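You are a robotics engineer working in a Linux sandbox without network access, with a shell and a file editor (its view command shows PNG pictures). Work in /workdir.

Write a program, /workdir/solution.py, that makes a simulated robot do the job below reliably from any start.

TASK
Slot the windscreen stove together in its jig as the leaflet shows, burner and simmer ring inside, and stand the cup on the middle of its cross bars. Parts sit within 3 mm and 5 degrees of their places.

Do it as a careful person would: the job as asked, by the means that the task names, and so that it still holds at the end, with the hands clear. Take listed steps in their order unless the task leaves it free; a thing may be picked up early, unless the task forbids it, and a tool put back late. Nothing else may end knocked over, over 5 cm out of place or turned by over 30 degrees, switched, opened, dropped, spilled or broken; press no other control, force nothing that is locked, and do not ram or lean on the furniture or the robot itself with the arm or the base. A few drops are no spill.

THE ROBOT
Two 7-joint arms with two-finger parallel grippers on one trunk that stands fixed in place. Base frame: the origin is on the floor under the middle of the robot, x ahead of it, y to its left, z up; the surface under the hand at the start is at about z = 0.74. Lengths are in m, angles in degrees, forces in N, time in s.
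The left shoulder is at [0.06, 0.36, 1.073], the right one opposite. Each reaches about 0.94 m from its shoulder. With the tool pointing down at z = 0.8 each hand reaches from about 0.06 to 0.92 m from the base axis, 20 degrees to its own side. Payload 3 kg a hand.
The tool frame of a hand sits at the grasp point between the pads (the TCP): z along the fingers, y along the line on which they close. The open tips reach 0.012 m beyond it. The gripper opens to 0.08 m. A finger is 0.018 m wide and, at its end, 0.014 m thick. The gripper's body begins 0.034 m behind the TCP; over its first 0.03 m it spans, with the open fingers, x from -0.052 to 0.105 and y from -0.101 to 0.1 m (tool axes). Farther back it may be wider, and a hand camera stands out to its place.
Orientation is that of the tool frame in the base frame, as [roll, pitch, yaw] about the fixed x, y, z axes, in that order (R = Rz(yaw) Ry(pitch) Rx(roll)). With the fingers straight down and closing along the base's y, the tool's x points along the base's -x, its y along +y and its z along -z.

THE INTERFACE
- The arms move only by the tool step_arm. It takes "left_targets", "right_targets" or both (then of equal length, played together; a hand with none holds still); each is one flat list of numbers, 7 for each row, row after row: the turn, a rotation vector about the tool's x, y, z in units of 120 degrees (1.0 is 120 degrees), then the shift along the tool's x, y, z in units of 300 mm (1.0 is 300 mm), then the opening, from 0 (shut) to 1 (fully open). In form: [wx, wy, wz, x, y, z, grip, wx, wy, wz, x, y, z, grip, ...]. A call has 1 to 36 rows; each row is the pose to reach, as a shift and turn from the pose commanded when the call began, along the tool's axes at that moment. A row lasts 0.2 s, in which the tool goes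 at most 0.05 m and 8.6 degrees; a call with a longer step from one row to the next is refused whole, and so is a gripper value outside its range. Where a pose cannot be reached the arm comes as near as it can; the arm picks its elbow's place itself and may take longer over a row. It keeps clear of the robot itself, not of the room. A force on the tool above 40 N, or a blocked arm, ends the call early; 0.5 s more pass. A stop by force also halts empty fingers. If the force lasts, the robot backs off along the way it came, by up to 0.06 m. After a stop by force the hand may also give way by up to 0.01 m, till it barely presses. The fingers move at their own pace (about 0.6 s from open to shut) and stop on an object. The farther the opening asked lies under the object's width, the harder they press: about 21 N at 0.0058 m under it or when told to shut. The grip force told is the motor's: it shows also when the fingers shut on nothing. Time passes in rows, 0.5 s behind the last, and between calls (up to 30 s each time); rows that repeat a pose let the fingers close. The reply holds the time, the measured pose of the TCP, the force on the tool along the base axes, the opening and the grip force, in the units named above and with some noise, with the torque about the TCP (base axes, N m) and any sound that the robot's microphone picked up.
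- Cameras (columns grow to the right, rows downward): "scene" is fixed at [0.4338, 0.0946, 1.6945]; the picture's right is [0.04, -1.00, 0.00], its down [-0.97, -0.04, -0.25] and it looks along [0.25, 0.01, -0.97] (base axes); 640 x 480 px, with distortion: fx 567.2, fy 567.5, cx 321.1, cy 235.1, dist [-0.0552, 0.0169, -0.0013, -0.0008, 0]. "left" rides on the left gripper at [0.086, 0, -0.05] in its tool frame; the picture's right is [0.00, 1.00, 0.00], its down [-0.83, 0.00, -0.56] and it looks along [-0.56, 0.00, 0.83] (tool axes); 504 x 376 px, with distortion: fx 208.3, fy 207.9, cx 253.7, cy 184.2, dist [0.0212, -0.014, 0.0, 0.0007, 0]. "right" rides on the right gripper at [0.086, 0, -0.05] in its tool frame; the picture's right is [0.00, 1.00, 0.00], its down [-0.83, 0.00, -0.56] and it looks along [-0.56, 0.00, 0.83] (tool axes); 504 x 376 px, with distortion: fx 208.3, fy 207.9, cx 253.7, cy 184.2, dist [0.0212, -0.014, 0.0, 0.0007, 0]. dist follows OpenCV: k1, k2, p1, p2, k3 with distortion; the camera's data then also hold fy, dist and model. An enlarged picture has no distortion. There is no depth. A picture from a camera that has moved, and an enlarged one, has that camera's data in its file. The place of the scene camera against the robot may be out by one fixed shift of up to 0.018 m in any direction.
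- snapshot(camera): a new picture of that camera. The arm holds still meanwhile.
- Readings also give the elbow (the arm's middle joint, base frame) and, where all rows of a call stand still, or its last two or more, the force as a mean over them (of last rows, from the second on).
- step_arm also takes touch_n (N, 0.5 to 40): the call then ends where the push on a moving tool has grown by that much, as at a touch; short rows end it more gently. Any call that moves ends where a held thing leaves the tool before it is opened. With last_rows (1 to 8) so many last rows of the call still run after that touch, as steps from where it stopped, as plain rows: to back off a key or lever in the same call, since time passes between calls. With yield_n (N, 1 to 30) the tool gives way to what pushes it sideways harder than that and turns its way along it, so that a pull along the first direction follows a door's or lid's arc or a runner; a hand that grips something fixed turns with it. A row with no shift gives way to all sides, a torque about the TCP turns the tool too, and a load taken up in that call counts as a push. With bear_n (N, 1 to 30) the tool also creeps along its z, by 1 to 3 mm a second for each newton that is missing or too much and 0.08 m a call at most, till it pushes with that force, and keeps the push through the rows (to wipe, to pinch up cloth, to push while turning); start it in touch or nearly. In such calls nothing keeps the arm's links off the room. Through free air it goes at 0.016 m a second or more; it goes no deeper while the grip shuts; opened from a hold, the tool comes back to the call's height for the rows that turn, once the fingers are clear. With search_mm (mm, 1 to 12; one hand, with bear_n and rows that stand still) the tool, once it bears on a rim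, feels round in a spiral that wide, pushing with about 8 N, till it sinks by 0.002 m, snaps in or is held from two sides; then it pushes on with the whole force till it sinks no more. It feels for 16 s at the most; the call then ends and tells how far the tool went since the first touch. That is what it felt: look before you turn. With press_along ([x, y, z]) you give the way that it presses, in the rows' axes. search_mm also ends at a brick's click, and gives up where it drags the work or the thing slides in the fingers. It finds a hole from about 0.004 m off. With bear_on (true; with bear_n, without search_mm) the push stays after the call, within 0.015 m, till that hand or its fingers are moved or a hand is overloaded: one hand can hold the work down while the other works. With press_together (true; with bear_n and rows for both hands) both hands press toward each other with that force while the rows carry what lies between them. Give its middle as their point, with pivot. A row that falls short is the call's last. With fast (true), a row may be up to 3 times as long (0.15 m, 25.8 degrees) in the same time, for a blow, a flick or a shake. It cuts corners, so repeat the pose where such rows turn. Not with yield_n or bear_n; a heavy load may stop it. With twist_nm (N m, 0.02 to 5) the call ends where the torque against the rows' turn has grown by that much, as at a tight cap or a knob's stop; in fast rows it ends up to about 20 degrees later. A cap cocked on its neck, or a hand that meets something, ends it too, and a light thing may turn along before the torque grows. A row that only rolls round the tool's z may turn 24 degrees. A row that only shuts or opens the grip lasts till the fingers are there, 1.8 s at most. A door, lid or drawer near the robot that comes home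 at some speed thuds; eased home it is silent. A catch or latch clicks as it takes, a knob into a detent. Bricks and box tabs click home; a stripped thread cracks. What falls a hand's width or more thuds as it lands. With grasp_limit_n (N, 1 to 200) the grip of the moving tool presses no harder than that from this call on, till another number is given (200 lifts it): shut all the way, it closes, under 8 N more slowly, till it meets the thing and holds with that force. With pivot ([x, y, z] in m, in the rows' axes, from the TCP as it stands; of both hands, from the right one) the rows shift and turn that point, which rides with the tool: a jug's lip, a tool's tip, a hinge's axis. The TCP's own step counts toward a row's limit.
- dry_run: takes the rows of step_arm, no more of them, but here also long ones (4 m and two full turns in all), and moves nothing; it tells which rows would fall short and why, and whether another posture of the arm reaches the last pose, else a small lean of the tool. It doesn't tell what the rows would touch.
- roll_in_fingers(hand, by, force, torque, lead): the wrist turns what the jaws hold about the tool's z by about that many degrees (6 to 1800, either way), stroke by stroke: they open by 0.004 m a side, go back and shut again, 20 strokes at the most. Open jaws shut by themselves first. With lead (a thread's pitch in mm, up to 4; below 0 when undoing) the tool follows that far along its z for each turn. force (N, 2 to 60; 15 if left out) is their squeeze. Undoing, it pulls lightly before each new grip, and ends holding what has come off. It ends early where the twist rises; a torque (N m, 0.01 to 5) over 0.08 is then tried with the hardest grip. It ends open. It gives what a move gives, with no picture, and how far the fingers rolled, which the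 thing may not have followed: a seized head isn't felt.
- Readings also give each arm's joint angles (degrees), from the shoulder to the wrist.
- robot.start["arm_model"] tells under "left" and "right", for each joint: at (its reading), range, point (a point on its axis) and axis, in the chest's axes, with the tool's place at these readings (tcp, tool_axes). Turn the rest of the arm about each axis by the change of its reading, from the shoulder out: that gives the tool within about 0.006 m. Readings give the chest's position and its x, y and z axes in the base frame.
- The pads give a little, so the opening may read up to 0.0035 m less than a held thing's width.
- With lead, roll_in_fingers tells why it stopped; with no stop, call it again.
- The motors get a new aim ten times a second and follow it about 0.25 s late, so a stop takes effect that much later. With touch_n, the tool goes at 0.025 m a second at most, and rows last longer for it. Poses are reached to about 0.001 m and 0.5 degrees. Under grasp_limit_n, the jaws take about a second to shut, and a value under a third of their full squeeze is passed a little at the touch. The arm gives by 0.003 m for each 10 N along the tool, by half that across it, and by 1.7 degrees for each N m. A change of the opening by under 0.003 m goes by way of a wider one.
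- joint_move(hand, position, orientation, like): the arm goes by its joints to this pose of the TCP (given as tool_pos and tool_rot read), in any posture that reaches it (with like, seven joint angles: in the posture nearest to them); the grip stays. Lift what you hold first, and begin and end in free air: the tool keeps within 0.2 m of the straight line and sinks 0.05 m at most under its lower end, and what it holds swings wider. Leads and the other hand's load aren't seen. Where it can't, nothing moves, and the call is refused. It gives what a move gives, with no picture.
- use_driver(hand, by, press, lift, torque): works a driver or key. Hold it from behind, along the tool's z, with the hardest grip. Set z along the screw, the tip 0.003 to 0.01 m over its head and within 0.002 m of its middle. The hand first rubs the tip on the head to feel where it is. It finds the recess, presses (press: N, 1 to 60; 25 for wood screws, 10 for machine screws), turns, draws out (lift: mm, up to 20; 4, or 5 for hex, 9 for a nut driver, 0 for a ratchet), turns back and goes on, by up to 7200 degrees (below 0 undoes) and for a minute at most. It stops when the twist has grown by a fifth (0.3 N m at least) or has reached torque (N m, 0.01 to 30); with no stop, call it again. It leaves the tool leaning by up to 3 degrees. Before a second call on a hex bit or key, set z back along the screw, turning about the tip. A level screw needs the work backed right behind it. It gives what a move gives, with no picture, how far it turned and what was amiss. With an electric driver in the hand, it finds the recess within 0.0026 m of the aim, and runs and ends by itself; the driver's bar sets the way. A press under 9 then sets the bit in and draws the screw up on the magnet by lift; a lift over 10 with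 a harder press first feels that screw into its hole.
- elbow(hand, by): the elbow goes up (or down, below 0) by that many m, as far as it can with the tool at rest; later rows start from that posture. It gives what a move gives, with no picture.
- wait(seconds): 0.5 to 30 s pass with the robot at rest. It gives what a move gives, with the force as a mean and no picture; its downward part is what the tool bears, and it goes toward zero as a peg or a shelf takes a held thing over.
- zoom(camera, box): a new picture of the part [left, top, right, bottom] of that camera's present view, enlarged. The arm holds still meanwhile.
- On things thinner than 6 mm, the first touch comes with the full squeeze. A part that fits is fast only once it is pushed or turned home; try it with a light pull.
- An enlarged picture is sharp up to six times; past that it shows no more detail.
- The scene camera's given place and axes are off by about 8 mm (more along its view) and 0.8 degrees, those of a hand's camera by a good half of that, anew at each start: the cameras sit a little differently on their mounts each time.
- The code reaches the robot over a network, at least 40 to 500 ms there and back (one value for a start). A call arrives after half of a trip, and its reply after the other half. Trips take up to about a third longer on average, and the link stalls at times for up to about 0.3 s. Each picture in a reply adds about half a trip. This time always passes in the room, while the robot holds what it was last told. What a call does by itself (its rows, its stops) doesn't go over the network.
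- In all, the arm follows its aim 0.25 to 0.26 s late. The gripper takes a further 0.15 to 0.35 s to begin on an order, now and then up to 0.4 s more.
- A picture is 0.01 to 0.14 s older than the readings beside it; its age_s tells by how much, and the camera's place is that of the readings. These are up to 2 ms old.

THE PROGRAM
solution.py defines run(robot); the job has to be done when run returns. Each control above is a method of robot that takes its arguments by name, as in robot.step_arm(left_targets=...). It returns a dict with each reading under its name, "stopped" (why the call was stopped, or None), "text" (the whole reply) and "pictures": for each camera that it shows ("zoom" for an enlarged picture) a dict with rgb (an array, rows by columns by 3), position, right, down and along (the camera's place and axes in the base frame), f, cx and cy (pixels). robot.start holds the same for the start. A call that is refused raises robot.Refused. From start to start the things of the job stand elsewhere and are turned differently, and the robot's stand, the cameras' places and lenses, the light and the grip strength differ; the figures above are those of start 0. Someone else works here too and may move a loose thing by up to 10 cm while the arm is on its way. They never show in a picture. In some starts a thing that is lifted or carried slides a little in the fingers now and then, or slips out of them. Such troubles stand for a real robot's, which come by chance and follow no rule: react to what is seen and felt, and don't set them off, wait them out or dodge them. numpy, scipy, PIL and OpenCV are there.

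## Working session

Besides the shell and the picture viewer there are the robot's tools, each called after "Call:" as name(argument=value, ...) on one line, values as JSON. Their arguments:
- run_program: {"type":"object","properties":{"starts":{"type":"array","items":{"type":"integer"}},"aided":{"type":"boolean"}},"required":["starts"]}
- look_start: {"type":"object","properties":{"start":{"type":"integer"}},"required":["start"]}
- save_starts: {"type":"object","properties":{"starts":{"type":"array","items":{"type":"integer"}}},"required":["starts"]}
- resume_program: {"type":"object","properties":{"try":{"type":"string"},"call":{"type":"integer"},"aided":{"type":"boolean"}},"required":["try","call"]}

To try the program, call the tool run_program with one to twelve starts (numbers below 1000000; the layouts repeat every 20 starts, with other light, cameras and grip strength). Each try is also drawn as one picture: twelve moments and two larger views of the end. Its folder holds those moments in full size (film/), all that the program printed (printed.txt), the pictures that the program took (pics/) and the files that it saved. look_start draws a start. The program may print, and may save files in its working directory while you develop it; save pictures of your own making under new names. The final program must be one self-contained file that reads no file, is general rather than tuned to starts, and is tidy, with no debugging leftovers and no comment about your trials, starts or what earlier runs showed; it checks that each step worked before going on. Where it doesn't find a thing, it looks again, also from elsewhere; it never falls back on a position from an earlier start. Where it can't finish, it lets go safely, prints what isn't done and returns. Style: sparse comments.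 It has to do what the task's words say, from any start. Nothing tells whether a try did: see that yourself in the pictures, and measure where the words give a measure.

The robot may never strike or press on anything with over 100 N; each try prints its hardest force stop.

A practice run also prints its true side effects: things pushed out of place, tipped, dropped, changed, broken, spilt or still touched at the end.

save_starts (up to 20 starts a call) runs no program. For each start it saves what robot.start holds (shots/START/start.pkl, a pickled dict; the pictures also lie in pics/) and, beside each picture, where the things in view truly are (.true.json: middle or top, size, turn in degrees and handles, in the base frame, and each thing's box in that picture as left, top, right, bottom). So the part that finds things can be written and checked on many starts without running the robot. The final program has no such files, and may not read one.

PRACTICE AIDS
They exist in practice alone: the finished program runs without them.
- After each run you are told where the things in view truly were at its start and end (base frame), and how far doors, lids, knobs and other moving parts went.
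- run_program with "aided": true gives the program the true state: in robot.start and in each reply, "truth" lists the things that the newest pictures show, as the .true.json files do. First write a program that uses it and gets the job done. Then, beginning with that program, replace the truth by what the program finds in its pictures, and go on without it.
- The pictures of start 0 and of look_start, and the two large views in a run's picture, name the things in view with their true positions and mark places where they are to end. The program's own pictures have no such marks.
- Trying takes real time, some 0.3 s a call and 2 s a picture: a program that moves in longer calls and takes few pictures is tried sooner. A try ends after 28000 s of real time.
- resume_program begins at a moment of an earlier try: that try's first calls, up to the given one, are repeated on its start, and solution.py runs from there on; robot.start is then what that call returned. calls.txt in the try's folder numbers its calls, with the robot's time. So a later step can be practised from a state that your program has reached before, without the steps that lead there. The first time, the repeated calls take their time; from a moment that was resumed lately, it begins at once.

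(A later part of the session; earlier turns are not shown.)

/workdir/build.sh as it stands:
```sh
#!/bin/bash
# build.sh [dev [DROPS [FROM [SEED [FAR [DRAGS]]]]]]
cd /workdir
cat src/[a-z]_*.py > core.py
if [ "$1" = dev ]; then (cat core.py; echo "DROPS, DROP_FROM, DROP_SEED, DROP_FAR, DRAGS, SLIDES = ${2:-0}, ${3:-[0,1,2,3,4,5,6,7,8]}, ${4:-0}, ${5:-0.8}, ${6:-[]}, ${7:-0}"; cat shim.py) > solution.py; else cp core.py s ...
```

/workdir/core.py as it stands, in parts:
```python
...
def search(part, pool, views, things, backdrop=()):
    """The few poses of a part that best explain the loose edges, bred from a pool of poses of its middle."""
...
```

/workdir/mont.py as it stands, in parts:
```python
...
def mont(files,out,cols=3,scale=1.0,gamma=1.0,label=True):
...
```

```bash
cd /workdir && cat src/f_scene.py src/d_arms.py
```

```text
# ---------------------------------------------------------------- finding things

class Bench:
    """What is known of the board and the parts, and the ways to find it out."""
    SEEN, CLEAR, NEAR, WIDE = 0.52, 0.65, 0.035, 0.15

    def __init__(self, robot):
        self.link = Link(robot)
        self.arms = left, right = Arm(self.link, 'left'), Arm(self.link, 'right')
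        left.other, right.other = right, left
        self.kit = make_kit()
        self.board, self.setbacks, self.shaken, self.chance = None, 0, False, np.random.default_rng(0)
        self.overviews = [View(picture) for picture in robot.start['pictures'].values()]

    def parts(self, *without):
        return [(p.solids, p.pose) for p in self.kit if p.pose is not None and p not in without]

    def screens(self, *without):
        """What may hide a part."""
        return [([BOARD] + RACK_BLOCKS + JIG, self.board), (FLOOR, self.board)] + self.parts(*without)

    @property
    def backdrop(self):
        return [([LEAFLET] + BACK_ROW, self.board)]

    @property
    def loads(self):
        return [(arm.load.solids, arm.pose @ arm.held) for arm in self.arms if arm.load]

    def obstacles(self, *without):
        return [([TABLE], self.board)] + self.backdrop + self.screens(*without)

    def surveys(self):
        """Ever more wide pictures of the table: first from where the cameras are."""
        def pictures():
            scene = self.link.call('snapshot', camera='scene')['pictures']['scene']
            return [arm.snapshot() for arm in self.arms] + [View(scene)]

        yield pictures()
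        for x, y, heading in ((0.5, 0.2, 0), (0.35, 0.25, 0), (0.6, 0.4, -70), (0.45, 0.25, 60)):
            for arm in self.arms:
                arm.travel(tool((x, y * arm.sign, TRAVEL_Z + 0.12), heading * arm.sign, -10))
            yield pictures()

    def find_board(self):
        first = [View(self.link.robot.start['pictures'][arm.side]) for arm in self.arms]
        for views in itertools.chain([first], self.surveys()):
            self.board, match = match_board(views[:2])
            if match > 0.4 and self.calibrate():
                for part in self.kit:
                    if isinstance(part, Plate):
                        part.pose = self.board @ part.rack
                        part.whereabouts = part.centre
                return
        raise Trouble('the jig was not found')

    def calibrate(self):
        """Finds the board's pose and the camera mounts of the empty hands from views all round the jig."""
        fits, spread, others = [], (9, 9, 4, 1, 1, 2.5), self.parts()
        empty = [arm for arm in self.arms if arm.load is None]
        for arm in empty:
            for heading, elevation, distance in ((35, 40, 0.25), (-10, 58, 0.25), (-95, 44, 0.25), (-50, 32, 0.42)):
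                centre = self.board[:3, 3]
                stand = viewpoint(centre, heading * arm.sign, elevation, distance)
                if np.isfinite(arm.strain(stand)):
                    arm.travel(stand)
                    fit = Fit([arm.look(centre, 0.085)], FLOOR + JIG, self.board, spread, others=others)
                    if fit.score > self.SEEN and not any(f.score > self.SEEN for f in fits):
                        self.board, spread = shift(*fit.T[:2, 3], BOARD_Z) @ turn(Z, bearing(fit.T[:3, 0])), (5, 5, 4, 1, 1, 1)
                    fits.append(fit)
        views = [fit.views[0] for fit in fits]
        board, mounts = self.board, {arm: arm.mount for arm in self.arms}
        scale = np.array([[20, 20, 3, 0.03, 0.03, 5]] + [[3, 3, 3, 0.4, 0.4, 0.4]] * 2) * MM_DEG

        def poses(x):
            B, *M = (twist(v) for v in x.reshape(3, 6) * scale)
            return board @ B, {arm: mounts[arm] @ m for arm, m in zip(self.arms, M)}

        def residuals(x):
            B, M = poses(x)
            return np.concatenate([x] + [W @ untwist(seen @ inv(view.tool @ M[view.arm]) @ B) for view, seen, W in found])

        for last in (False, True):
            noise = np.diag((np.array([0.1, 0.1, 0.1, 0.05, 0.05, 0.05]) * MM_DEG) ** 2)
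            found = [(fit.views[0], inv(fit.T) @ fit.views[0].T, np.linalg.inv(np.linalg.cholesky(fit.covariance + noise)))
                     for fit in fits if fit.score > self.SEEN]
            if any(sum(view.arm is arm for view, _, _ in found) < 3 for arm in empty):
                return False
            self.board, fitted = poses(least_squares(residuals, np.zeros(18), loss='cauchy', f_scale=3).x)
            for view in views:
                view.T = view.tool @ fitted[view.arm]
            if not last:
                fits = [Fit([view], FLOOR + JIG, self.board, (2, 2, 2, 0.6, 0.6, 0.6), others=others) for view in views]
        for arm in self.arms:
            arm.mount = fitted[arm]
        return True

    def follow_board(self):
        """Should the board have been pushed, finds it anew and moves what is known to be on it along."""
        def move_along():
            for part, T in riders.items():
                part.pose = self.board @ T

        riders = {p: inv(self.board) @ p.pose for p in self.kit
                  if p.pose is not None and np.all(np.abs(apply(inv(self.board), p.centre))[:2] < BOARD.hi[:2])}
        views, others = [arm.look(self.board[:3, 3], 0.25) for arm in self.arms], self.parts() + self.backdrop + self.loads
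        fit = Fit(views, [BOARD] + JIG + FLOOR, self.board, (14, 14, 1, 0.1, 0.1, 4), others=others)
        if fit.score > self.SEEN and np.any(np.greater(apart(fit.T, self.board), (2.5 * MM, 1.2))):
            self.board = fit.T
            move_along()
            self.calibrate()
            move_along()

    def sightings(self, part, view):
        """Places at which patches of its colour suggest a round part, each with a cost."""
        foot, found = BOARD_Z - BOARD_THICK / 2, []
        level = foot + part.paint[:, 2].mean()
        for middle, area in sorted(view.blobs(part.colour), key=lambda blob: -blob[1])[:25]:
            centre = spot = view.on_plane(middle, level)
            x, y, _ = apply(inv(self.board), spot)
            if not -0.5 < x < 0.28 or abs(y) > 0.7:
                continue
            for _ in range(3):
                uv, weights = painted(part, shift(*centre[:2], foot), view)
                if len(uv) < 5:
                    break
                centre = centre + spot - view.on_plane(np.average(uv, 0, weights), level)
            else:
                depth = (centre - view.eye) @ view.T[:3, 2]
                expected = weights.sum() * 7e-4 * view.f.prod() * np.linalg.norm(centre - view.eye) / depth ** 3
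                ratio = np.log(area / expected)
                if -2.5 < ratio < 1.2:
                    taken = any(np.linalg.norm(T[:2, 3] - centre[:2]) < 0.035 for _, T in self.parts(part))
                    cost = abs(ratio) + 2 * (x > 0.18) + 1.5 * taken
                    found.append((cost, np.r_[centre[:2], foot] + part.middle))
        return found

    def has_room(self, part, T):
        """Whether a part at T is neither sunk into the board or table nor just another part seen again."""
        for other in self.kit:
            if other is not part and other.pose is not None and type(other) is type(part):
                crossed = isinstance(part, Plate) and abs(T[:3, 1] @ other.pose[:3, 1]) < 0.7
                if np.linalg.norm(other.centre - apply(T, part.middle)) < 8 * MM and not crossed:
                    return False
        return gap(apply(T, part.points[::4]), [([BOARD, TABLE], self.board)]) > -4 * MM

    def guesses(self, part):
        """Places to search for a part, with their radii: where it was, where its colour shows, and all over the table."""
        if part.pose is not None:
            yield part.centre, self.NEAR
        known, tried = part.whereabouts is not None, []
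        last = np.r_[(part.whereabouts if known else self.board[:3, 3])[:2], BOARD_Z]
        grid = apply(self.board, [(x, y, 0) for x in (-0.27, -0.1, 0.07) for y in np.linspace(-0.51, 0.51, 7)])
        places = [last] * 2 * known + sorted(grid, key=lambda place: np.linalg.norm(place - last))
        surveys = itertools.chain([self.overviews] * (not known), self.surveys()) if isinstance(part, Round) else ()
        for place, views in itertools.zip_longest(places, surveys, fillvalue=()):
            found, fresh = [s for view in views for s in self.sightings(part, view)], 0
            for _, centre in sorted(found, key=lambda s: s[0] + known * np.linalg.norm(s[1] - last) / 0.15):
                if fresh < 2 and all(np.linalg.norm(centre - old) > 0.025 for old in tried):
                    fresh += 1
                    tried.append(centre)
                    yield centre, self.NEAR
            yield place, self.WIDE

    def stands(self, part, centre, radius, expected):
        """An arm and those of its poses that show a place well from different sides."""
        wide, screens = radius > self.NEAR, self.screens(part)
        P = centre + np.r_[circle(12), circle(24) * 2] * radius * 0.35 + Z * 5 * MM
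        if expected:
            P = apply(expected[0], part.points[::len(part.points) // 60] * 0.9 + part.middle * 0.1)
        best = (np.inf, None, [])
        for arm in self.arms:
            options = []
            for heading, elevation in itertools.product(range(-100, 101, 20), (34, 46, 58, 70)):
                stand = viewpoint(centre, heading, elevation, max(0.25, 2.6 * radius))
                cost = 0.5 * arm.strain(stand) + abs(elevation - (60 if wide else 46)) / 40 + abs(heading) / 200
                cost += 8 * np.linalg.norm(centre - arm.shoulder) + self.chance.random() * (wide or self.setbacks > 0)
                if np.isfinite(cost):
                    eye = (stand @ arm.mount)[:3, 3]
                    cost += 5 * (1 - unhidden(P, eye, screens).mean())
                    if expected and isinstance(part, Plate):
                        cost += 2 * (1 - abs(unit(eye - centre) @ expected[0][:3, 1]))
                    options.append((cost, heading, stand))
            for some in itertools.combinations(options, 2 + wide):
                cost = sum(o[0] for o in some) + sum(abs(b[1] - a[1] - 80) / 30 for a, b in zip(some, some[1:]))
                if cost / len(some) < best[0]:
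                    order = 1 if apart(some[0][2], arm.aim)[1] < apart(some[-1][2], arm.aim)[1] else -1
                    best = (cost / len(some), arm, [o[2] for o in some[::order]])
        return best[1:]

    def study(self, part, centre, radius, expected=()):
        """The part's pose, if a look from several sides shows it at an expected pose or within the radius of a place."""
        arm, stands = self.stands(part, centre, radius, expected)
        views, others, plate = [], self.screens(part), isinstance(part, Plate)
        for stand in stands:
            with contextlib.suppress(Trouble):
                arm.travel(stand)
            views.append(arm.look(centre, max(part.reach + 0.024, 1.1 * radius)))
        if not views:
            return None
        # It takes a clear sight to move a part that is built in.
        least = self.CLEAR if part.placed else self.SEEN

        def fits(starts, sigma):
            for T in starts:
                fit = Fit(views, part.solids, T, sigma, T @ shift(*part.middle), others)
                if fit.score > least and shows(part, fit.T, views, others) and self.has_room(part, fit.T):
                    yield fit

        found = list(fits(expected, (3, 1.2, 1, 2.5, 1, 1) if plate else (3, 3, 2, 4, 4, 0)))
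        if all(fit.score < part.sure for fit in found):
            backdrop = self.backdrop if plate or radius > self.NEAR else []
            starts = search(part, scatter(part, centre, radius), views, others, backdrop)
            found += fits(starts + [T @ part.flip for T in starts], (2, 2, 2, 3, 3, 2 * plate))
        return max(found, key=lambda fit: fit.merit).T if found else None

    def find(self, part, patience=None):
        """Looks for a part in at most that many places. Tells whether it was found."""
        for k, (centre, radius) in enumerate(itertools.islice(self.guesses(part), patience)):
            T = self.study(part, centre, radius, [part.pose] if k == 0 and part.pose is not None else [])
            if T is not None and radius > self.NEAR:
                T = self.study(part, apply(T, part.middle), self.NEAR, [T, T @ part.flip])
            if T is not None:
                part.pose = T
                part.whereabouts = part.centre
                return True
        return False


# ---------------------------------------------------------------- arms

DOWN = frame(np.diag([-1.0, 1, -1]))
TIP, FULL_WIDTH = 12 * MM, 80 * MM
TRAVEL_Z = BOARD_Z + 0.175
HOME_JOINTS = [-15, -44, 0, 160, 0, 63, -35]
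HAND_BODY = [Box(-19, 19, -102, 102, -112, -34), Box(-52, -30, -18, 18, -82, -45), Box(73, 111, -16, 16, -84, -49),
             Box(19, 80, -8, 8, -99, -68), Box(-46, 46, -46, 46, -170, -110)]


def fingers(width):
    w = width / MM / 2
    return [box for s in (-1, 1) for box in (Box(-9, 9, s * w, s * (w + 14), -6, 12),
                                             Box(-11, 11, s * (w + 4), s * (w + 26), -34, -6))]


@functools.lru_cache(64)
def hand_skin(width):
    return np.concatenate([box.skin(4 * MM) for box in fingers(width)] + [box.skin(7 * MM) for box in HAND_BODY])


def tool(p, heading, pitch=0.0):
    """The tool at p, its camera looking toward `heading`, its fingers leaning that way by `pitch`."""
    return shift(*p) @ turn(Z, heading) @ turn(Y, -pitch) @ DOWN


def viewpoint(point, heading, elevation, distance=0.25):
    """A tool pose at travel height or above from which the camera sees the point past the open fingers."""
    camera, sight = np.array([0.086, 0, -0.05]), turn(Y, -40)[:3, 2]
    T = tool(point, heading, 50 - elevation)
    lowest = (point[2] - TRAVEL_Z - T[2, :3] @ camera) / (T[2, :3] @ sight)
    return T @ shift(*-(camera + sight * max(distance, lowest)))


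def lifted(T, z=TRAVEL_Z):
    return shift(z=z - T[2, 3]) @ T if T[2, 3] < z else T


class Link:
    """The robot with its latest readings."""

    def __init__(self, robot):
        self.robot, self.readings = robot, dict(robot.start)

    def call(self, name, **arguments):
        try:
            reply = getattr(self.robot, name)(**arguments)
        except self.robot.Refused as refusal:
            raise Trouble(f'{name} was refused: {refusal}')
        if name != 'dry_run':
            self.readings.update(reply)
        return reply


class Arm:
    """One arm. `aim` is the best guess of the pose last commanded, from which rows count.

    `load` is the part that it holds, `held` that part's pose in the tool's frame and `span` its width in the fingers.
    """

    def __init__(self, link, side):
        self.link, self.side, self.sign = link, side, 1 if side == 'left' else -1
        start = link.robot.start
        chest = frame(np.array(start['chest axes']).T, start['chest position'])
        self.shoulder = apply(chest, start['arm_model'][side]['point'][1])
        self.aim, self.goal, self.opening = self.pose, self.pose, FULL_WIDTH
        self.lens = View(start['pictures'][side])
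        self.mount = inv(self.pose) @ self.lens.T
        self.home = tool(self.shoulder * [1, 1, 0] + [0.3, 0.08 * self.sign, TRAVEL_Z + 0.13], -20 * self.sign)
        self.other = self.load = self.held = self.span = None

    def reading(self, name):
        return np.array(self.link.readings[f'{self.side}_{name}'])

    @property
    def pose(self):
        return frame(Rot.from_euler('xyz', self.reading('tool_rot'), degrees=True).as_matrix(), self.reading('tool_pos'))

    @property
    def width(self):
        return float(self.reading('width'))

    @property
    def holding(self):
        return self.load is not None and max(0.4 * MM, 0.8 * self.span - 2 * MM) < self.width < self.span + 3 * MM

    def check_load(self):
        if not self.holding:
            raise Trouble(f'the {self.load.name} has slipped out of the fingers')

    def coordinates(self, T):
        """Position, lean and heading, the last one unwrapped about the middle of the wrist's range."""
        lean = swing(-Z, T[:3, 2])
        middle = bearing(T[:3, 3] - self.shoulder) - 45 * self.sign
        off = (bearing(-(inv(lean) @ T)[:3, 0]) - middle + 180) % 360 - 180
        return np.r_[T[:3, 3], untwist(lean)[3:5], middle + off], off

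    def strain(self, T):
        """How awkward a pose is for this arm; infinite if it is out of reach."""
        z, out = T[:3, 2], unit((T[:3, 3] - self.shoulder) * [1, 1, 0])
        wrist = T[:3, 3] - 0.207 * z - 0.088 * unit(out - (out @ z) * z)
        stretch, off = np.linalg.norm(wrist - self.shoulder), abs(self.coordinates(T)[1])
        if not 0.22 < stretch < 0.716 or off > 148:
            return np.inf
        return (max(stretch - 0.62, 0.32 - stretch, 0) / 0.07) ** 2 + (off / 130) ** 4

    def path(self, targets, step, angle=8.0):
        poses, last = [], self.aim
        for target in targets:
            a, b = self.coordinates(last)[0], self.coordinates(target)[0]
            turned = abs(b[5] - a[5]) + np.degrees(np.linalg.norm((b - a)[3:5]))
            rows = max(np.linalg.norm((b - a)[:3]) / step, turned / angle)
            if rows > 0.05 or target is targets[-1]:
                for c in np.linspace(a, b, int(rows) + 2)[1:]:
                    poses.append(twist(np.r_[c[:5], 0]) @ turn(Z, c[5]) @ DOWN)
                last = target
        return poses

    def rows(self, poses):
        scale = [np.radians(120)] * 3 + [0.3] * 3
        return {f'{self.side}_targets': [float(x) for T in poses for x in (
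            *np.roll(untwist(inv(self.aim) @ T), 3) / scale, self.opening / FULL_WIDTH)]}

    def make_room(self, targets):
        """Sends the other arm home if it is in the way."""
        there = self.other.pose[:2, 3]
        P = np.array([T[:2, 3] for T in [self.aim] + self.path(targets, 0.05, 360)])
        gaps = np.linalg.norm(P - there, axis=1)
        if np.min((P[:, 1] - there[1]) * self.sign) < 0.1 or gaps.min() < min(0.24, gaps[0] - 0.01):
            self.other.go_home()

    def reaches(self, *targets, alone=False):
        """Whether the arm can pass these poses, if need be once an empty arm has gone home."""
        if not alone:
            self.make_room(targets)
        verdict = self.link.call('dry_run', **self.rows(self.path(targets, 0.15, 30)[:36]))['text']
        hindered = self.other if 'other arm' in verdict else self
        if 'short' in verdict and not alone and hindered.load is None and hindered.goal is not hindered.home:
            hindered.go_home()
            return self.reaches(*targets, alone=True)
        return 'short' not in verdict

    def play(self, poses, **options):
        """Runs through the poses, a row each. Tells why it stopped early, if it did."""
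        while poses:
            n = min(36, len(poses), *(i for i, T in enumerate(poses) if apart(self.aim, T)[1] > 165))
            reply = self.link.call('step_arm', **self.rows(poses[:n]), **options)
            self.goal, poses = poses[n - 1], poses[n:]
            miss = untwist(inv(self.goal) @ self.pose)
            allowed = (3, 1.5) if 'out of reach' in reply['text'] else (12, 5)
            if reply['stopped'] or np.any(np.abs(miss) > np.repeat(allowed, 3) * MM_DEG):
                self.aim = self.goal = self.pose
                return reply['stopped'] or ('the other arm is in the way' if 'other arm' in reply['text'] else 'it fell short')
            self.aim = self.goal @ twist(0.5 * miss)
        return None

    def move(self, *targets, step=0.045, alone=False):
        poses = self.path(targets, step) + [targets[-1]]
        stopped = self.play(poses)
        if stopped and 'other arm' in stopped and not alone and self.other.load is None:
            self.other.go_home()
            done = np.argmin([np.dot(apart(self.aim, T), (1, 0.003)) for T in poses])
            stopped = self.play(self.path(poses[done:], step) + [targets[-1]])
        if stopped:
            raise Trouble(f'the {self.side} arm stopped: {stopped}')

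    def feel(self, target, step=4 * MM, force=6, slack=2.5 * MM):
        """Moves slowly. A touch may end the way by no more than `slack` too early."""
        stopped = self.play(self.path([target], step), touch_n=force)
        if stopped and apart(self.pose, target)[0] > slack:
            raise Trouble(f'the {self.side} hand met something: {stopped}')

    def settle(self, target, lever, within):
        """Aims again until the points of the tool in `lever` are that near where the target wants them."""
        for _ in range(4):
            if np.linalg.norm((apply(self.pose, lever) - apply(target, lever))[:, :2], axis=1).max() < within:
                break
            self.move(target, step=0.01)

    def travel(self, target, level=TRAVEL_Z, step=0.048, alone=False):
        """Up to a level, across and down."""
        if np.allclose(self.goal, target, atol=2e-3) and (self.load or abs(self.width - self.opening) < 0.01):
            return
        stops = [lifted(self.aim, level), lifted(target, level), target]
        if not alone:
            self.make_room(stops)
        self.move(*stops, step=step, alone=alone)

    def rise(self):
        """Goes straight up to travel height, as far as the arm can."""
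        self.play(self.path([lifted(self.aim)], 0.03))

    def go_home(self):
        """Goes out of the way. There an empty arm whose joints have wandered far unwinds."""
        self.travel(self.home, alone=True)
        if self.load is None and np.abs(self.reading('joint angles') - HOME_JOINTS).max() > 50:
            with contextlib.suppress(Trouble):
                self.link.call('joint_move', hand=self.side, position=self.reading('tool_pos').tolist(),
                               orientation=self.reading('tool_rot').tolist(), like=HOME_JOINTS)
                self.aim = self.pose

    def set_opening(self, opening):
        self.opening = float(np.clip(opening, 0, FULL_WIDTH))
        self.play([self.aim] * 2)

    def withdraw(self):
        """Lets go of anything, backs away along the fingers and goes home."""
        if apart(self.aim, self.home)[0] > 0.01:
            self.set_opening(self.width + 12 * MM)
            self.play(self.path([self.aim @ shift(z=-0.09)], 0.015))
            self.rise()
        self.opening = FULL_WIDTH
        self.go_home()

    def view(self, picture):
        view = View(picture, self.pose @ self.mount)
        view.arm, view.tool = self, self.pose
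        view.hands = [(HAND_BODY[:1] + fingers(self.width), self.pose),
                      (HAND_BODY + fingers(self.other.width), self.other.pose)]
        return view

    def snapshot(self):
        return self.view(self.link.call('snapshot', camera=self.side)['pictures'][self.side])

    def look(self, point, radius):
        """An enlarged picture of what lies within the radius of a point."""
        q = apply(inv(self.pose @ self.mount), point)
        depth, size = max(q[2], 0.02), self.lens.size
        half = size * np.clip(radius * np.linalg.norm(q) / depth ** 2 * self.lens.f[1] / size[1], 1 / 12, 0.49)
        middle = np.clip(q[:2] / depth * self.lens.f + self.lens.c, half, size - half)
        box = [int(round(x)) for x in (*(middle - half), *(middle + half))]
        return self.view(self.link.call('zoom', camera=self.side, box=box)['pictures']['zoom'])
```

```bash
cd /workdir && python3 - <<'E'
import glob, cv2
from mont import mont
z = sorted((int(f.split('/')[-1][:-9]), f) for f in glob.glob('runs/040_start105/pics/*_zoom.png'))
print([k for k,_ in z[-10:]])
ims=[]
for k,f in z[-8:]:
    im=cv2.imread(f); cv2.putText(im,str(k),(3,30),0,1,(0,255,255),2); ims.append(im)
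mont(ims,'tmp/m.png',4,0.7,0.75)
E
grep -n "sure" src/*.py; grep -n "Round(" -B1 -A3 src/b_models.py | sed -n 1,80p
```

```text
[500, 502, 504, 508, 514, 515, 516, 517, 525, 526]
src/a_geo.py:4:grasped clear of its neighbours, measured again in the fingers just above its place,
src/b_models.py:170:    `sketch` holds the closed loops of its rough outline about its middle. A fit that scores `sure` is beyond doubt.
src/b_models.py:193:    width, reach, feet, sure = 2 * MM, 66 * MM, np.outer((-SPAN, SPAN), X) * MM, 0.76
src/b_models.py:207:    feet, sure = np.zeros((1, 3)), 0.68
src/f_scene.py:211:        if all(fit.score < part.sure for fit in found):
src/g_hands.py:24:        """Makes sure from close by that a part, unless hidden from there, is where it was found."""
src/g_hands.py:88:    def measure(self, arm):
src/g_hands.py:99:        if best.score < part.sure:
src/g_hands.py:129:            if self.measure(giver):
src/g_hands.py:213:            if self.board is not board or not self.measure(arm):
205-
206:class Round(Part):
207-    feet, sure = np.zeros((1, 3)), 0.68
208-    turns = [turn(Z, yaw) for yaw in range(0, 360, 9)]
209-
--
234-    kit = [
235:        Round('burner', burner, 30, place(0, 0, 0), 3.5, 22, 24, 'blue', [(24.4, z, 0) for z in range(3, 25, 4)]),
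236:        Round('simmer ring', ring, 12, place(0, 0, 20), 10, 9.5, 27, 'brass', ring_paint),
237-        Plate('first side wall', side_wall, 64, place(0, -SPAN, 0), 14.5, 28, rack=0),
238-        Plate('second side wall', side_wall, 64, place(0, SPAN, 0), 14.5, 28, rack=1),
239-        Plate('first end wall', end_wall, 64, place(SPAN, 0, 0, 90), 64, 28, rack=2),
--
243-              rack=5, colour='red', crossed=True),
244:        Round('cup', cup, 62, place(0, 0, 76), 0, 32, 29.6, 'orange', [(30, z, 0) for z in (44, 48, 52)]),
245-    ]
246-    for k, below in ((1, [0]), (4, [2, 3]), (5, [2, 3]), (6, [2, 3]), (7, [4, 5]), (8, [6, 7])):
247-        kit[k].rests_on = [kit[i] for i in below]
```

View /workdir/tmp/m.png

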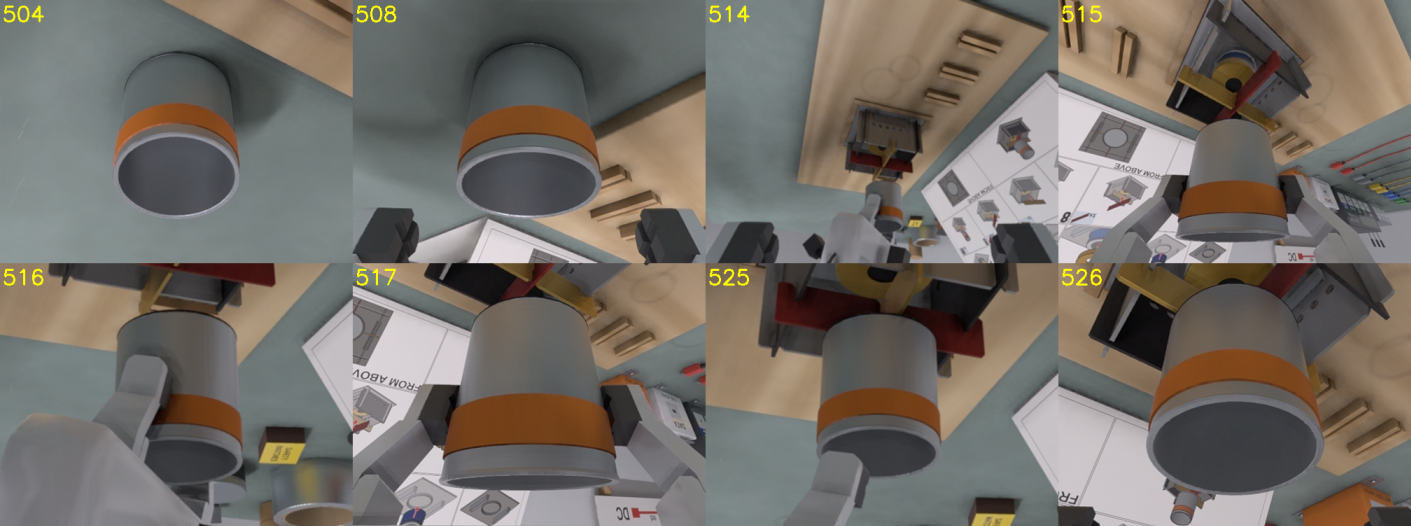

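```bash
cd /workdir && python3 - <<'E'
import glob, re, numpy as np
rows=[]
for f in sorted(glob.glob('runs/0[23]*/log.txt')):
    t=open(f).read()
    if not re.search(r'END real.*\[\]',t): continue
    def last(n):
        m=re.findall(r'TRUTH [a-z ]*%s[a-z ]* \[([^\]]*)\]'%n,t)
        return np.array(m[-1].split(),float) if m else None
    c,b,r,rb,bb=last('cup'),last('burner'),last('ring'),last('red cross'),last('brass cross')
    if c is None or rb is None or bb is None or b is None or r is None: continue
    rows.append((f[5:-8],c,b,r,(rb+bb)/2))
print(len(rows))
for name,k in (('cup',1),('burner',2),('ring',3)):
    d=np.array([np.linalg.norm((x[k]-x[4])[:2]) for x in rows])
    print(name, np.round(np.percentile(d,[50,75,90,97,100]),2), [rows[i][0] for i in np.argsort(-d)[:4]])
for x in rows[-12:]: print(x[0],x[1],x[4])
E
grep -h "TRUTH" runs/039_start*/log.txt | tail -3
```

```text
76
cup [1.   1.12 1.54 2.05 2.06] ['035_start31', '039_start49', '039_start48', '021_start47']
burner [1.   1.41 1.59 2.   2.06] ['030_start44', '030_start56', '032_start52', '033_start22']
ring [1.12 1.52 2.   2.99 3.5 ] ['031_start41', '030_start44', '030_start56', '038_start44']
038_start41 [ -0.4   0.8 110.8] [-0.4  0.8 67.8]
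038_start43 [-1.000e-01  7.000e-01  1.104e+02] [-0.6  0.7 67.4]
038_start44 [-1.100e+00  1.000e-01  1.104e+02] [-0.1 -0.4 67.4]
038_start47 [ 3.000e-01 -1.000e-01  1.101e+02] [ 1.3 -0.1 67.1]
039_start40 [ 0.000e+00 -1.000e-01  1.101e+02] [ 0.5  0.4 67.1]
039_start42 [-1.000e-01 -0.000e+00  1.094e+02] [-0.6  1.  66.4]
039_start43 [ -0.9  -0.6 108.8] [ 0.1  0.4 65.8]
039_start45 [ -0.8   0.7 110.4] [ 0.2  0.7 67.4]
039_start46 [ -0.9   0.5 110.1] [ 0.1  1.  67.1]
039_start48 [  1.    1.1 109.6] [ 0.5 -0.9 66.6]
039_start49 [  0.    1.  109.6] [-0.5 -1.  66.6]
039_start53 [ -0.2   0.7 109.6] [-1.1   0.25 66.6 ]
[273]     TRUTH orange banded cup [-0.2 0.7 109.6] 0 93.0
[274]     TRUTH silver side wall [-1.3 -46.3 34.7] 0 0.0
[274]     TRUTH black end wall [-47.3 -0.2 34.7] 0 -90.0
```

```bash
cd /workdir && for r in 031_start41 030_start44 030_start56 038_start44; do echo == $r; grep -n "TRUTH.*\(ring\|burner\|floor\)\|FORCED\|^.....* drops\|TROUBLE" runs/$r/log.txt | cut -c1-150 | awk 'NR>1' | tail -14; grep "TRUTH.*cross" runs/$r/log.txt | tail -2; done; sed -n 205,250p src/b_models.py; grep -n "^burner\|^ring\|    burner\|    ring" -A2 src/b_models.py | head -30
```

```text
== 031_start41
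62:[ 67]     TRUTH brass simmer ring [0.1 0.6 42.0] 0 -30.0
64:[ 68]     TRUTH blue jet burner [-0.9 0.6 17.0] 0 115.0
65:[ 68]     TRUTH brass simmer ring [-0.9 0.6 27.0] 0 -30.0
67:[ 69]     TRUTH brass simmer ring [-0.9 0.6 28.0] 0 -30.0
86:[ 93]     TRUTH blue jet burner [-0.9 -0.4 17.0] 0 115.0
104:[114]     TRUTH blue jet burner [0.1 -0.4 17.0] 0 115.0
105:[114]     TRUTH brass simmer ring [-0.9 -0.4 28.0] 0 -30.0
188:[207]  FORCED DROP brass cross bar at [6.0 -61.2 129.5 -98.0 138.7 11.6]
189:[208]     TRUTH brass simmer ring [-1.9 -0.4 27.0] 0 -33.0
195:[209]  TROUBLE forced drop [0.0796, 0.0]
293:[298]  TROUBLE the brass cross bar is no longer where it was [0.0796, 0.0079]
593:[483]  TROUBLE the brass cross bar was not found [0.0796, 0.0797]
633:[527]     TRUTH brass simmer ring [-2.0 0.0 27.9] 0 -33.0
648:[530]   TROUBLE the right arm stopped: stopped in row 30 (right hand): the held thing left the tool; the commanded pose is now the measured one [0
[643]     TRUTH red cross bar [1.0 0.0 65.9] 0 0.0
[668]     TRUTH red cross bar [2.0 0.0 65.9] 0 0.0
== 030_start44
182:[209]  FORCED DROP brass cross bar at [4.5 -13.7 129.9 -118.3 135.6 -0.1]
183:[210]     TRUTH blue jet burner [-0.1 -1.1 17.2] 0 146.0
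184:[210]     TRUTH brass simmer ring [-0.1 -2.1 27.2] 0 149.0
190:[211]  TROUBLE forced drop [0.0799, 0.0]
247:[265]     TRUTH blue jet burner [0.9 -1.1 17.2] 0 146.0
248:[265]     TRUTH brass simmer ring [0.9 -2.1 28.2] 0 149.0
255:[265]     TRUTH stove floor plate [0.9 -0.1 7.2] 0 -90.0
256:[265]  TROUBLE the fingers missed the brass cross bar [0.0799, 0.0]
261:[267]     TRUTH brass simmer ring [0.9 -2.1 27.2] 0 149.0
313:[299]   TROUBLE there is no way to take the brass cross bar [0.0799, 0.0798]
342:[333]   TROUBLE there is no way to take the brass cross bar [0.0799, 0.0798]
371:[367]   TROUBLE there is no way to take the brass cross bar [0.0799, 0.0798]
407:[407]  TROUBLE the fingers missed the brass cross bar [0.0799, 0.0002]
409:[408]     TRUTH brass simmer ring [-0.1 -2.1 28.2] 0 149.0
[545]     TRUTH brass cross bar [0.9 0.9 66.2] 0 90.0
[545]     TRUTH red cross bar [-0.1 0.9 66.2] 3 0.0
== 030_start56
43:[ 49]     TRUTH blue jet burner [-0.0 0.2 18.2] 0 -163.0
52:[ 65]     TRUTH brass simmer ring [-122.8 285.3 0.2] 14 23.0
54:[ 66]     TRUTH brass simmer ring [-123.8 284.3 16.2] 14 23.0
56:[ 68]     TRUTH brass simmer ring [1.0 0.1 65.2] 0 74.0
58:[ 73]     TRUTH brass simmer ring [1.0 0.1 43.2] 0 74.0
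59:[ 74]     TRUTH brass simmer ring [-0.0 -0.9 44.2] 0 74.0
61:[ 75]     TRUTH brass simmer ring [1.0 0.1 28.2] 0 75.0
63:[ 76]     TRUTH brass simmer ring [1.0 0.1 29.2] 0 75.0
167:[196]  FORCED DROP brass cross bar at [14.8 -38.0 128.8 -98.6 144.4 5.6]
168:[197]     TRUTH blue jet burner [-1.0 0.2 18.2] 0 -164.0
169:[197]     TRUTH brass simmer ring [-2.0 0.2 28.2] 0 73.0
175:[198]  TROUBLE forced drop [0.0798, 0.0001]
228:[261]     TRUTH brass simmer ring [-2.0 0.2 29.2] 0 73.0
290:[313]  TROUBLE the fingers missed the red cross bar [0.0799, 0.0159]
[376]     TRUTH brass cross bar [1.0 0.1 67.2] 0 90.0
[376]     TRUTH red cross bar [1.0 0.1 67.2] 0 0.0
== 038_start44
62:[ 73]     TRUTH brass simmer ring [-0.2 0.1 28.6] 0 138.0
81:[ 98]     TRUTH blue jet burner [-0.2 -0.9 17.6] 0 140.0
84:[ 99]     TRUTH brass simmer ring [0.8 -0.9 27.6] 0 138.0
86:[100]     TRUTH brass simmer ring [0.8 -0.9 28.6] 0 138.0
115:[132]  FORCED SLIDE [ 0.   -7.22  0.    0.    0.   -0.91]
186:[185]  TROUBLE the first end wall does not go in [0.0018, 0.0801]
190:[189]  FORCED SLIDE [ 0.   -7.22  0.    0.    0.   -0.91]
218:[215]     TRUTH brass simmer ring [0.8 0.1 28.6] 0 138.0
246:[232]  TROUBLE the first end wall does not go in [0.0018, 0.0801]
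310:[317]  FORCED SLIDE [ 0.   -7.22  0.    0.    0.   -0.91]
356:[370]     TRUTH blue jet burner [0.8 0.1 17.6] 0 140.0
368:[377]     TRUTH blue jet burner [1.8 0.1 17.6] 0 140.0
369:[377]     TRUTH brass simmer ring [2.8 0.1 28.6] 0 138.0
376:[377]     TRUTH stove floor plate [1.8 1.1 7.6] 0 -90.0
[521]     TRUTH red cross bar [-0.1 0.1 67.4] 2 0.0
[522]     TRUTH red cross bar [-0.1 0.1 67.4] 0 0.0

class Round(Part):
    feet, sure = np.zeros((1, 3)), 0.68
    turns = [turn(Z, yaw) for yaw in range(0, 360, 9)]

    def __init__(self, name, solids, height, goal, sinks, depth, radius, colour, paint):
        super().__init__(name, solids, height, goal, sinks, depth, colour)
        self.width, self.reach = 2 * radius * MM, np.hypot(radius, height / 2) * MM
        self.sketch = np.array([circle(14) * (radius + 0.5) * MM + end * self.middle for end in (-1, 1)])
        self.paint = np.concatenate([(circle(36) * r + Z * z) * MM for r, z, _ in paint])
        self.paint_normals = np.concatenate([circle(36) * (up == 0) + Z * up for _, _, up in paint])
        self.paint_areas = np.hypot(*self.paint[:, :2].T)


def make_kit():
    """The parts in the leaflet's order, with their places on the floor plate."""
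    def place(x, y, z, yaw=0):
        return shift(x * MM, y * MM, (FLOOR_TOP + z) * MM) @ turn(Z, yaw)

    slots, notches = [(-SPAN, 32.3), (SPAN, 32.3)], [(-SPAN, 6), (SPAN, 6)]
    side_wall = sheet(64, [], [slots[0], (0, 6), slots[1]], holes_at=24)
    end_wall = sheet(64, slots, [(0, 6)], holes_at=13)
    burner = [Tube(0, 24, 0, 26, rims=(0.6, 0, 0, 0)), Tube(0, 24.3, 26, 27, rims=(0.3, 0.3, 0, 0)),
              Tube(0, 23.6, 27, 29.4, rims=(0, 0.7, 0, 0)), Tube(0, 14.9, 29.4, 30, rims=(0, 2, 0, 0))]
    ring = [Tube(25, 27, 0, 11, rims=(1, 0.7, 0.5, 0)), Tube(9.9, 26.3, 10, 12, rims=(0, 0.3, 0.4, 2))]
    cup = [Tube(27.1, 29, 0.4, 61.5, rims=(0.7, 0.6, 0, 1)), Tube(0, 27.1, 0, 2, rims=(0, 0, 0, 0)),
           Tube(29, 29.6, 42, 54.5, rims=(1, 1, 0, 0))]
    ring_paint = ([(r, 12.3, 1) for r in (13, 18, 22, 25)] + [(27.3, z, 0) for z in (3, 8)]
                  + [(r, 9.7, -1) for r in (13, 18, 22)])
    kit = [
        Round('burner', burner, 30, place(0, 0, 0), 3.5, 22, 24, 'blue', [(24.4, z, 0) for z in range(3, 25, 4)]),
        Round('simmer ring', ring, 12, place(0, 0, 20), 10, 9.5, 27, 'brass', ring_paint),
        Plate('first side wall', side_wall, 64, place(0, -SPAN, 0), 14.5, 28, rack=0),
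        Plate('second side wall', side_wall, 64, place(0, SPAN, 0), 14.5, 28, rack=1),
        Plate('first end wall', end_wall, 64, place(SPAN, 0, 0, 90), 64, 28, rack=2),
        Plate('second end wall', end_wall, 64, place(-SPAN, 0, 0, 90), 64, 28, rack=3),
        Plate('brass cross bar', sheet(24, notches, [(0, 12)]), 24, place(0, 0, 52, 90), 12, 13.5, rack=4, colour='gold'),
        Plate('red cross bar', sheet(24, [notches[0], (0, 12), notches[1]], []), 24, place(0, 0, 52), 24, 13.5,
              rack=5, colour='red', crossed=True),
        Round('cup', cup, 62, place(0, 0, 76), 0, 32, 29.6, 'orange', [(30, z, 0) for z in (44, 48, 52)]),
    ]
    for k, below in ((1, [0]), (4, [2, 3]), (5, [2, 3]), (6, [2, 3]), (7, [4, 5]), (8, [6, 7])):
        kit[k].rests_on = [kit[i] for i in below]
    return kit


227:    burner = [Tube(0, 24, 0, 26, rims=(0.6, 0, 0, 0)), Tube(0, 24.3, 26, 27, rims=(0.3, 0.3, 0, 0)),
228-              Tube(0, 23.6, 27, 29.4, rims=(0, 0.7, 0, 0)), Tube(0, 14.9, 29.4, 30, rims=(0, 2, 0, 0))]
229:    ring = [Tube(25, 27, 0, 11, rims=(1, 0.7, 0.5, 0)), Tube(9.9, 26.3, 10, 12, rims=(0, 0.3, 0.4, 2))]
230-    cup = [Tube(27.1, 29, 0.4, 61.5, rims=(0.7, 0.6, 0, 1)), Tube(0, 27.1, 0, 2, rims=(0, 0, 0, 0)),
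231-           Tube(29, 29.6, 42, 54.5, rims=(1, 1, 0, 0))]
232:    ring_paint = ([(r, 12.3, 1) for r in (13, 18, 22, 25)] + [(27.3, z, 0) for z in (3, 8)]
233-                  + [(r, 9.7, -1) for r in (13, 18, 22)])
234-    kit = [
```

```bash
cd /workdir && ./build.sh dev && tail -c 300 solution.py | head -3
```

```text
ch2
_run = run
def run(robot):
```

Call:
run_program(starts=[105], aided=true)

```text
start 105: the program ran to its end; ended at 406 s after 276 calls; force stops 0; side effects: none; picture: runs/041_start105/film.png
truly, at the start (base frame, m): blue jet burner middle [0.632, 0.12, 0.767], turned 86.0 degrees; brass simmer ring middle [0.601, 0.214, 0.757], turned 116.0 degrees; silver side wall middle [0.805, 0.161, 0.784], turned 0.0 degrees; silver side wall middle [0.805, 0.211, 0.784], turned 0.0 degrees; black end wall middle [0.805, 0.259, 0.784], turned 0.0 degrees; black end wall middle [0.805, -0.081, 0.784], turned 0.0 degrees; brass cross bar middle [0.805, -0.13, 0.764], turned 0.0 degrees; red cross bar middle [0.805, -0.18, 0.764], turned 0.0 degrees; orange banded cup middle [0.782, -0.273, 0.771], turned -83.0 degrees; red lead middle [0.684, 0.46, 0.743]; stove floor plate middle [0.745, 0.04, 0.76], turned -90.0 degrees; slot stove project board middle [0.745, 0.04, 0.752], turned -90.0 degrees; red plug middle [0.802, 0.43, 0.746], turned -90.0 degrees; red plug middle [0.802, 0.49, 0.746], turned -90.0 degrees; grey lead middle [0.684, 0.6, 0.742]
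truly, at the end (base frame, m): blue jet burner middle [0.745, 0.039, 0.77], turned 89.0 degrees; brass simmer ring middle [0.745, 0.04, 0.781], turned 43.0 degrees; silver side wall middle [0.745, -0.006, 0.787], turned 0.0 degrees; silver side wall middle [0.744, 0.086, 0.787], turned 0.0 degrees; black end wall middle [0.791, 0.04, 0.787], turned -90.0 degrees; black end wall middle [0.699, 0.04, 0.787], turned 90.0 degrees; brass cross bar middle [0.744, 0.04, 0.819], turned 90.0 degrees; red cross bar middle [0.745, 0.04, 0.819], turned 0.0 degrees; orange banded cup middle [0.745, 0.04, 0.862], turned -99.0 degrees
```

```bash
cd /workdir && cp good_v5.py solution.py; d=$(ls -d runs/041_start105); grep -n "calibrate\|TROUBLE\|follow_board\|END" $d/log.txt | cut -c1-170; awk '/build_in cup/{f=1} f' $d/log.txt | cut -c1-190
```

```text
4:[ 18] calibrate -> (True, '[745.2 40.1 752.4 0.0 -0.0 -0.0]')
252:[276] END real 647 sim 406.3 setbacks 0 []
[243] build_in cup t 359.3 real 583
[243]  study cup [37.0 -312.9 19.4] 0.035 1 t 359.3 real 583
[247]   fit72 study 0.86 m166 0.89/302 0.81/302 d [-0.1 -0.5 0.5 -0.1 -0.1 0.0] mid [36.6 -313.3 19.9 -0.4 0.1 -37.8]
[247]  study -> [36.6 -313.3 19.9 -0.4 0.1 -37.8]
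[248]  choose -> right h52 lean 15 span 59 n2 tip [0.0 0.0 -32.0] z [0.0 0.3 -1.0] cost 1.3 room 16
[251]  fit73 confirm 0.93 m94 0.92/295 d [0.3 -0.0 -0.5 -0.2 -0.1 -0.0] mid [36.8 -313.4 19.3 -0.5 0.1 -37.8]
[254]  grip -> right width 59.0 of 59.2
[255]     TRUTH orange banded cup [35.9 -313.1 34.6] 0 -83.0
[256]  suits -> True
[257]     TRUTH orange banded cup [0.8 1.9 148.6] 1 -99.0
[259]  fit74 measure 0.81 m91 0.89/164 0.75/300 d [-0.6 -0.3 0.4 -0.0 -0.5 0.0] mid [1.6 1.9 149.4 0.8 -0.5 -54.1]
[260]     TRUTH orange banded cup [-0.2 -1.1 114.6] 1 -99.0
[261]     TRUTH orange banded cup [-0.2 -1.1 113.6] 1 -99.0
[262]     TRUTH orange banded cup [-1.2 -0.1 113.6] 0 -99.0
[262]  settle 2 [0.4 0.4 0.0 -0.2 -0.4 0.1]
[262]  entry cup [0.0 0.0 0.0 0.0 0.0 0.0]
[263]  step_arm right 8 {'touch_n': 6} F [-0.9, -0.9, 4.8] w 0.059 t 387.8 []
[263]     TRUTH silver side wall [-0.2 -46.1 34.6] 1 0.0
[263]     TRUTH silver side wall [-1.2 45.9 34.6] 1 0.0
[263]     TRUTH brass cross bar [-1.2 -0.1 66.6] 1 90.0
[263]     TRUTH red cross bar [-0.2 -0.1 66.6] 0 0.0
[263]     TRUTH orange banded cup [-0.2 -0.1 109.6] 0 -99.0
[263]  lower -> gap 0.71 off [0.4 0.5 0.7 0.2 0.2 0.3]
[268]  fit75 inspect 0.77 m107 0.74/291 0.79/294 d [-0.4 -0.8 -0.2 0.0 0.2 0.0] mid [-0.3 -0.3 110.5 0.4 0.3 -53.7]
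[272] home left [-64.1 -59.8  43.2 157.6  37.4  77.1 -68.3]
[276] home right [-20.  -44.3   5.3 160.    3.8  64.1 -38. ]
[276] END real 647 sim 406.3 setbacks 0 []
```

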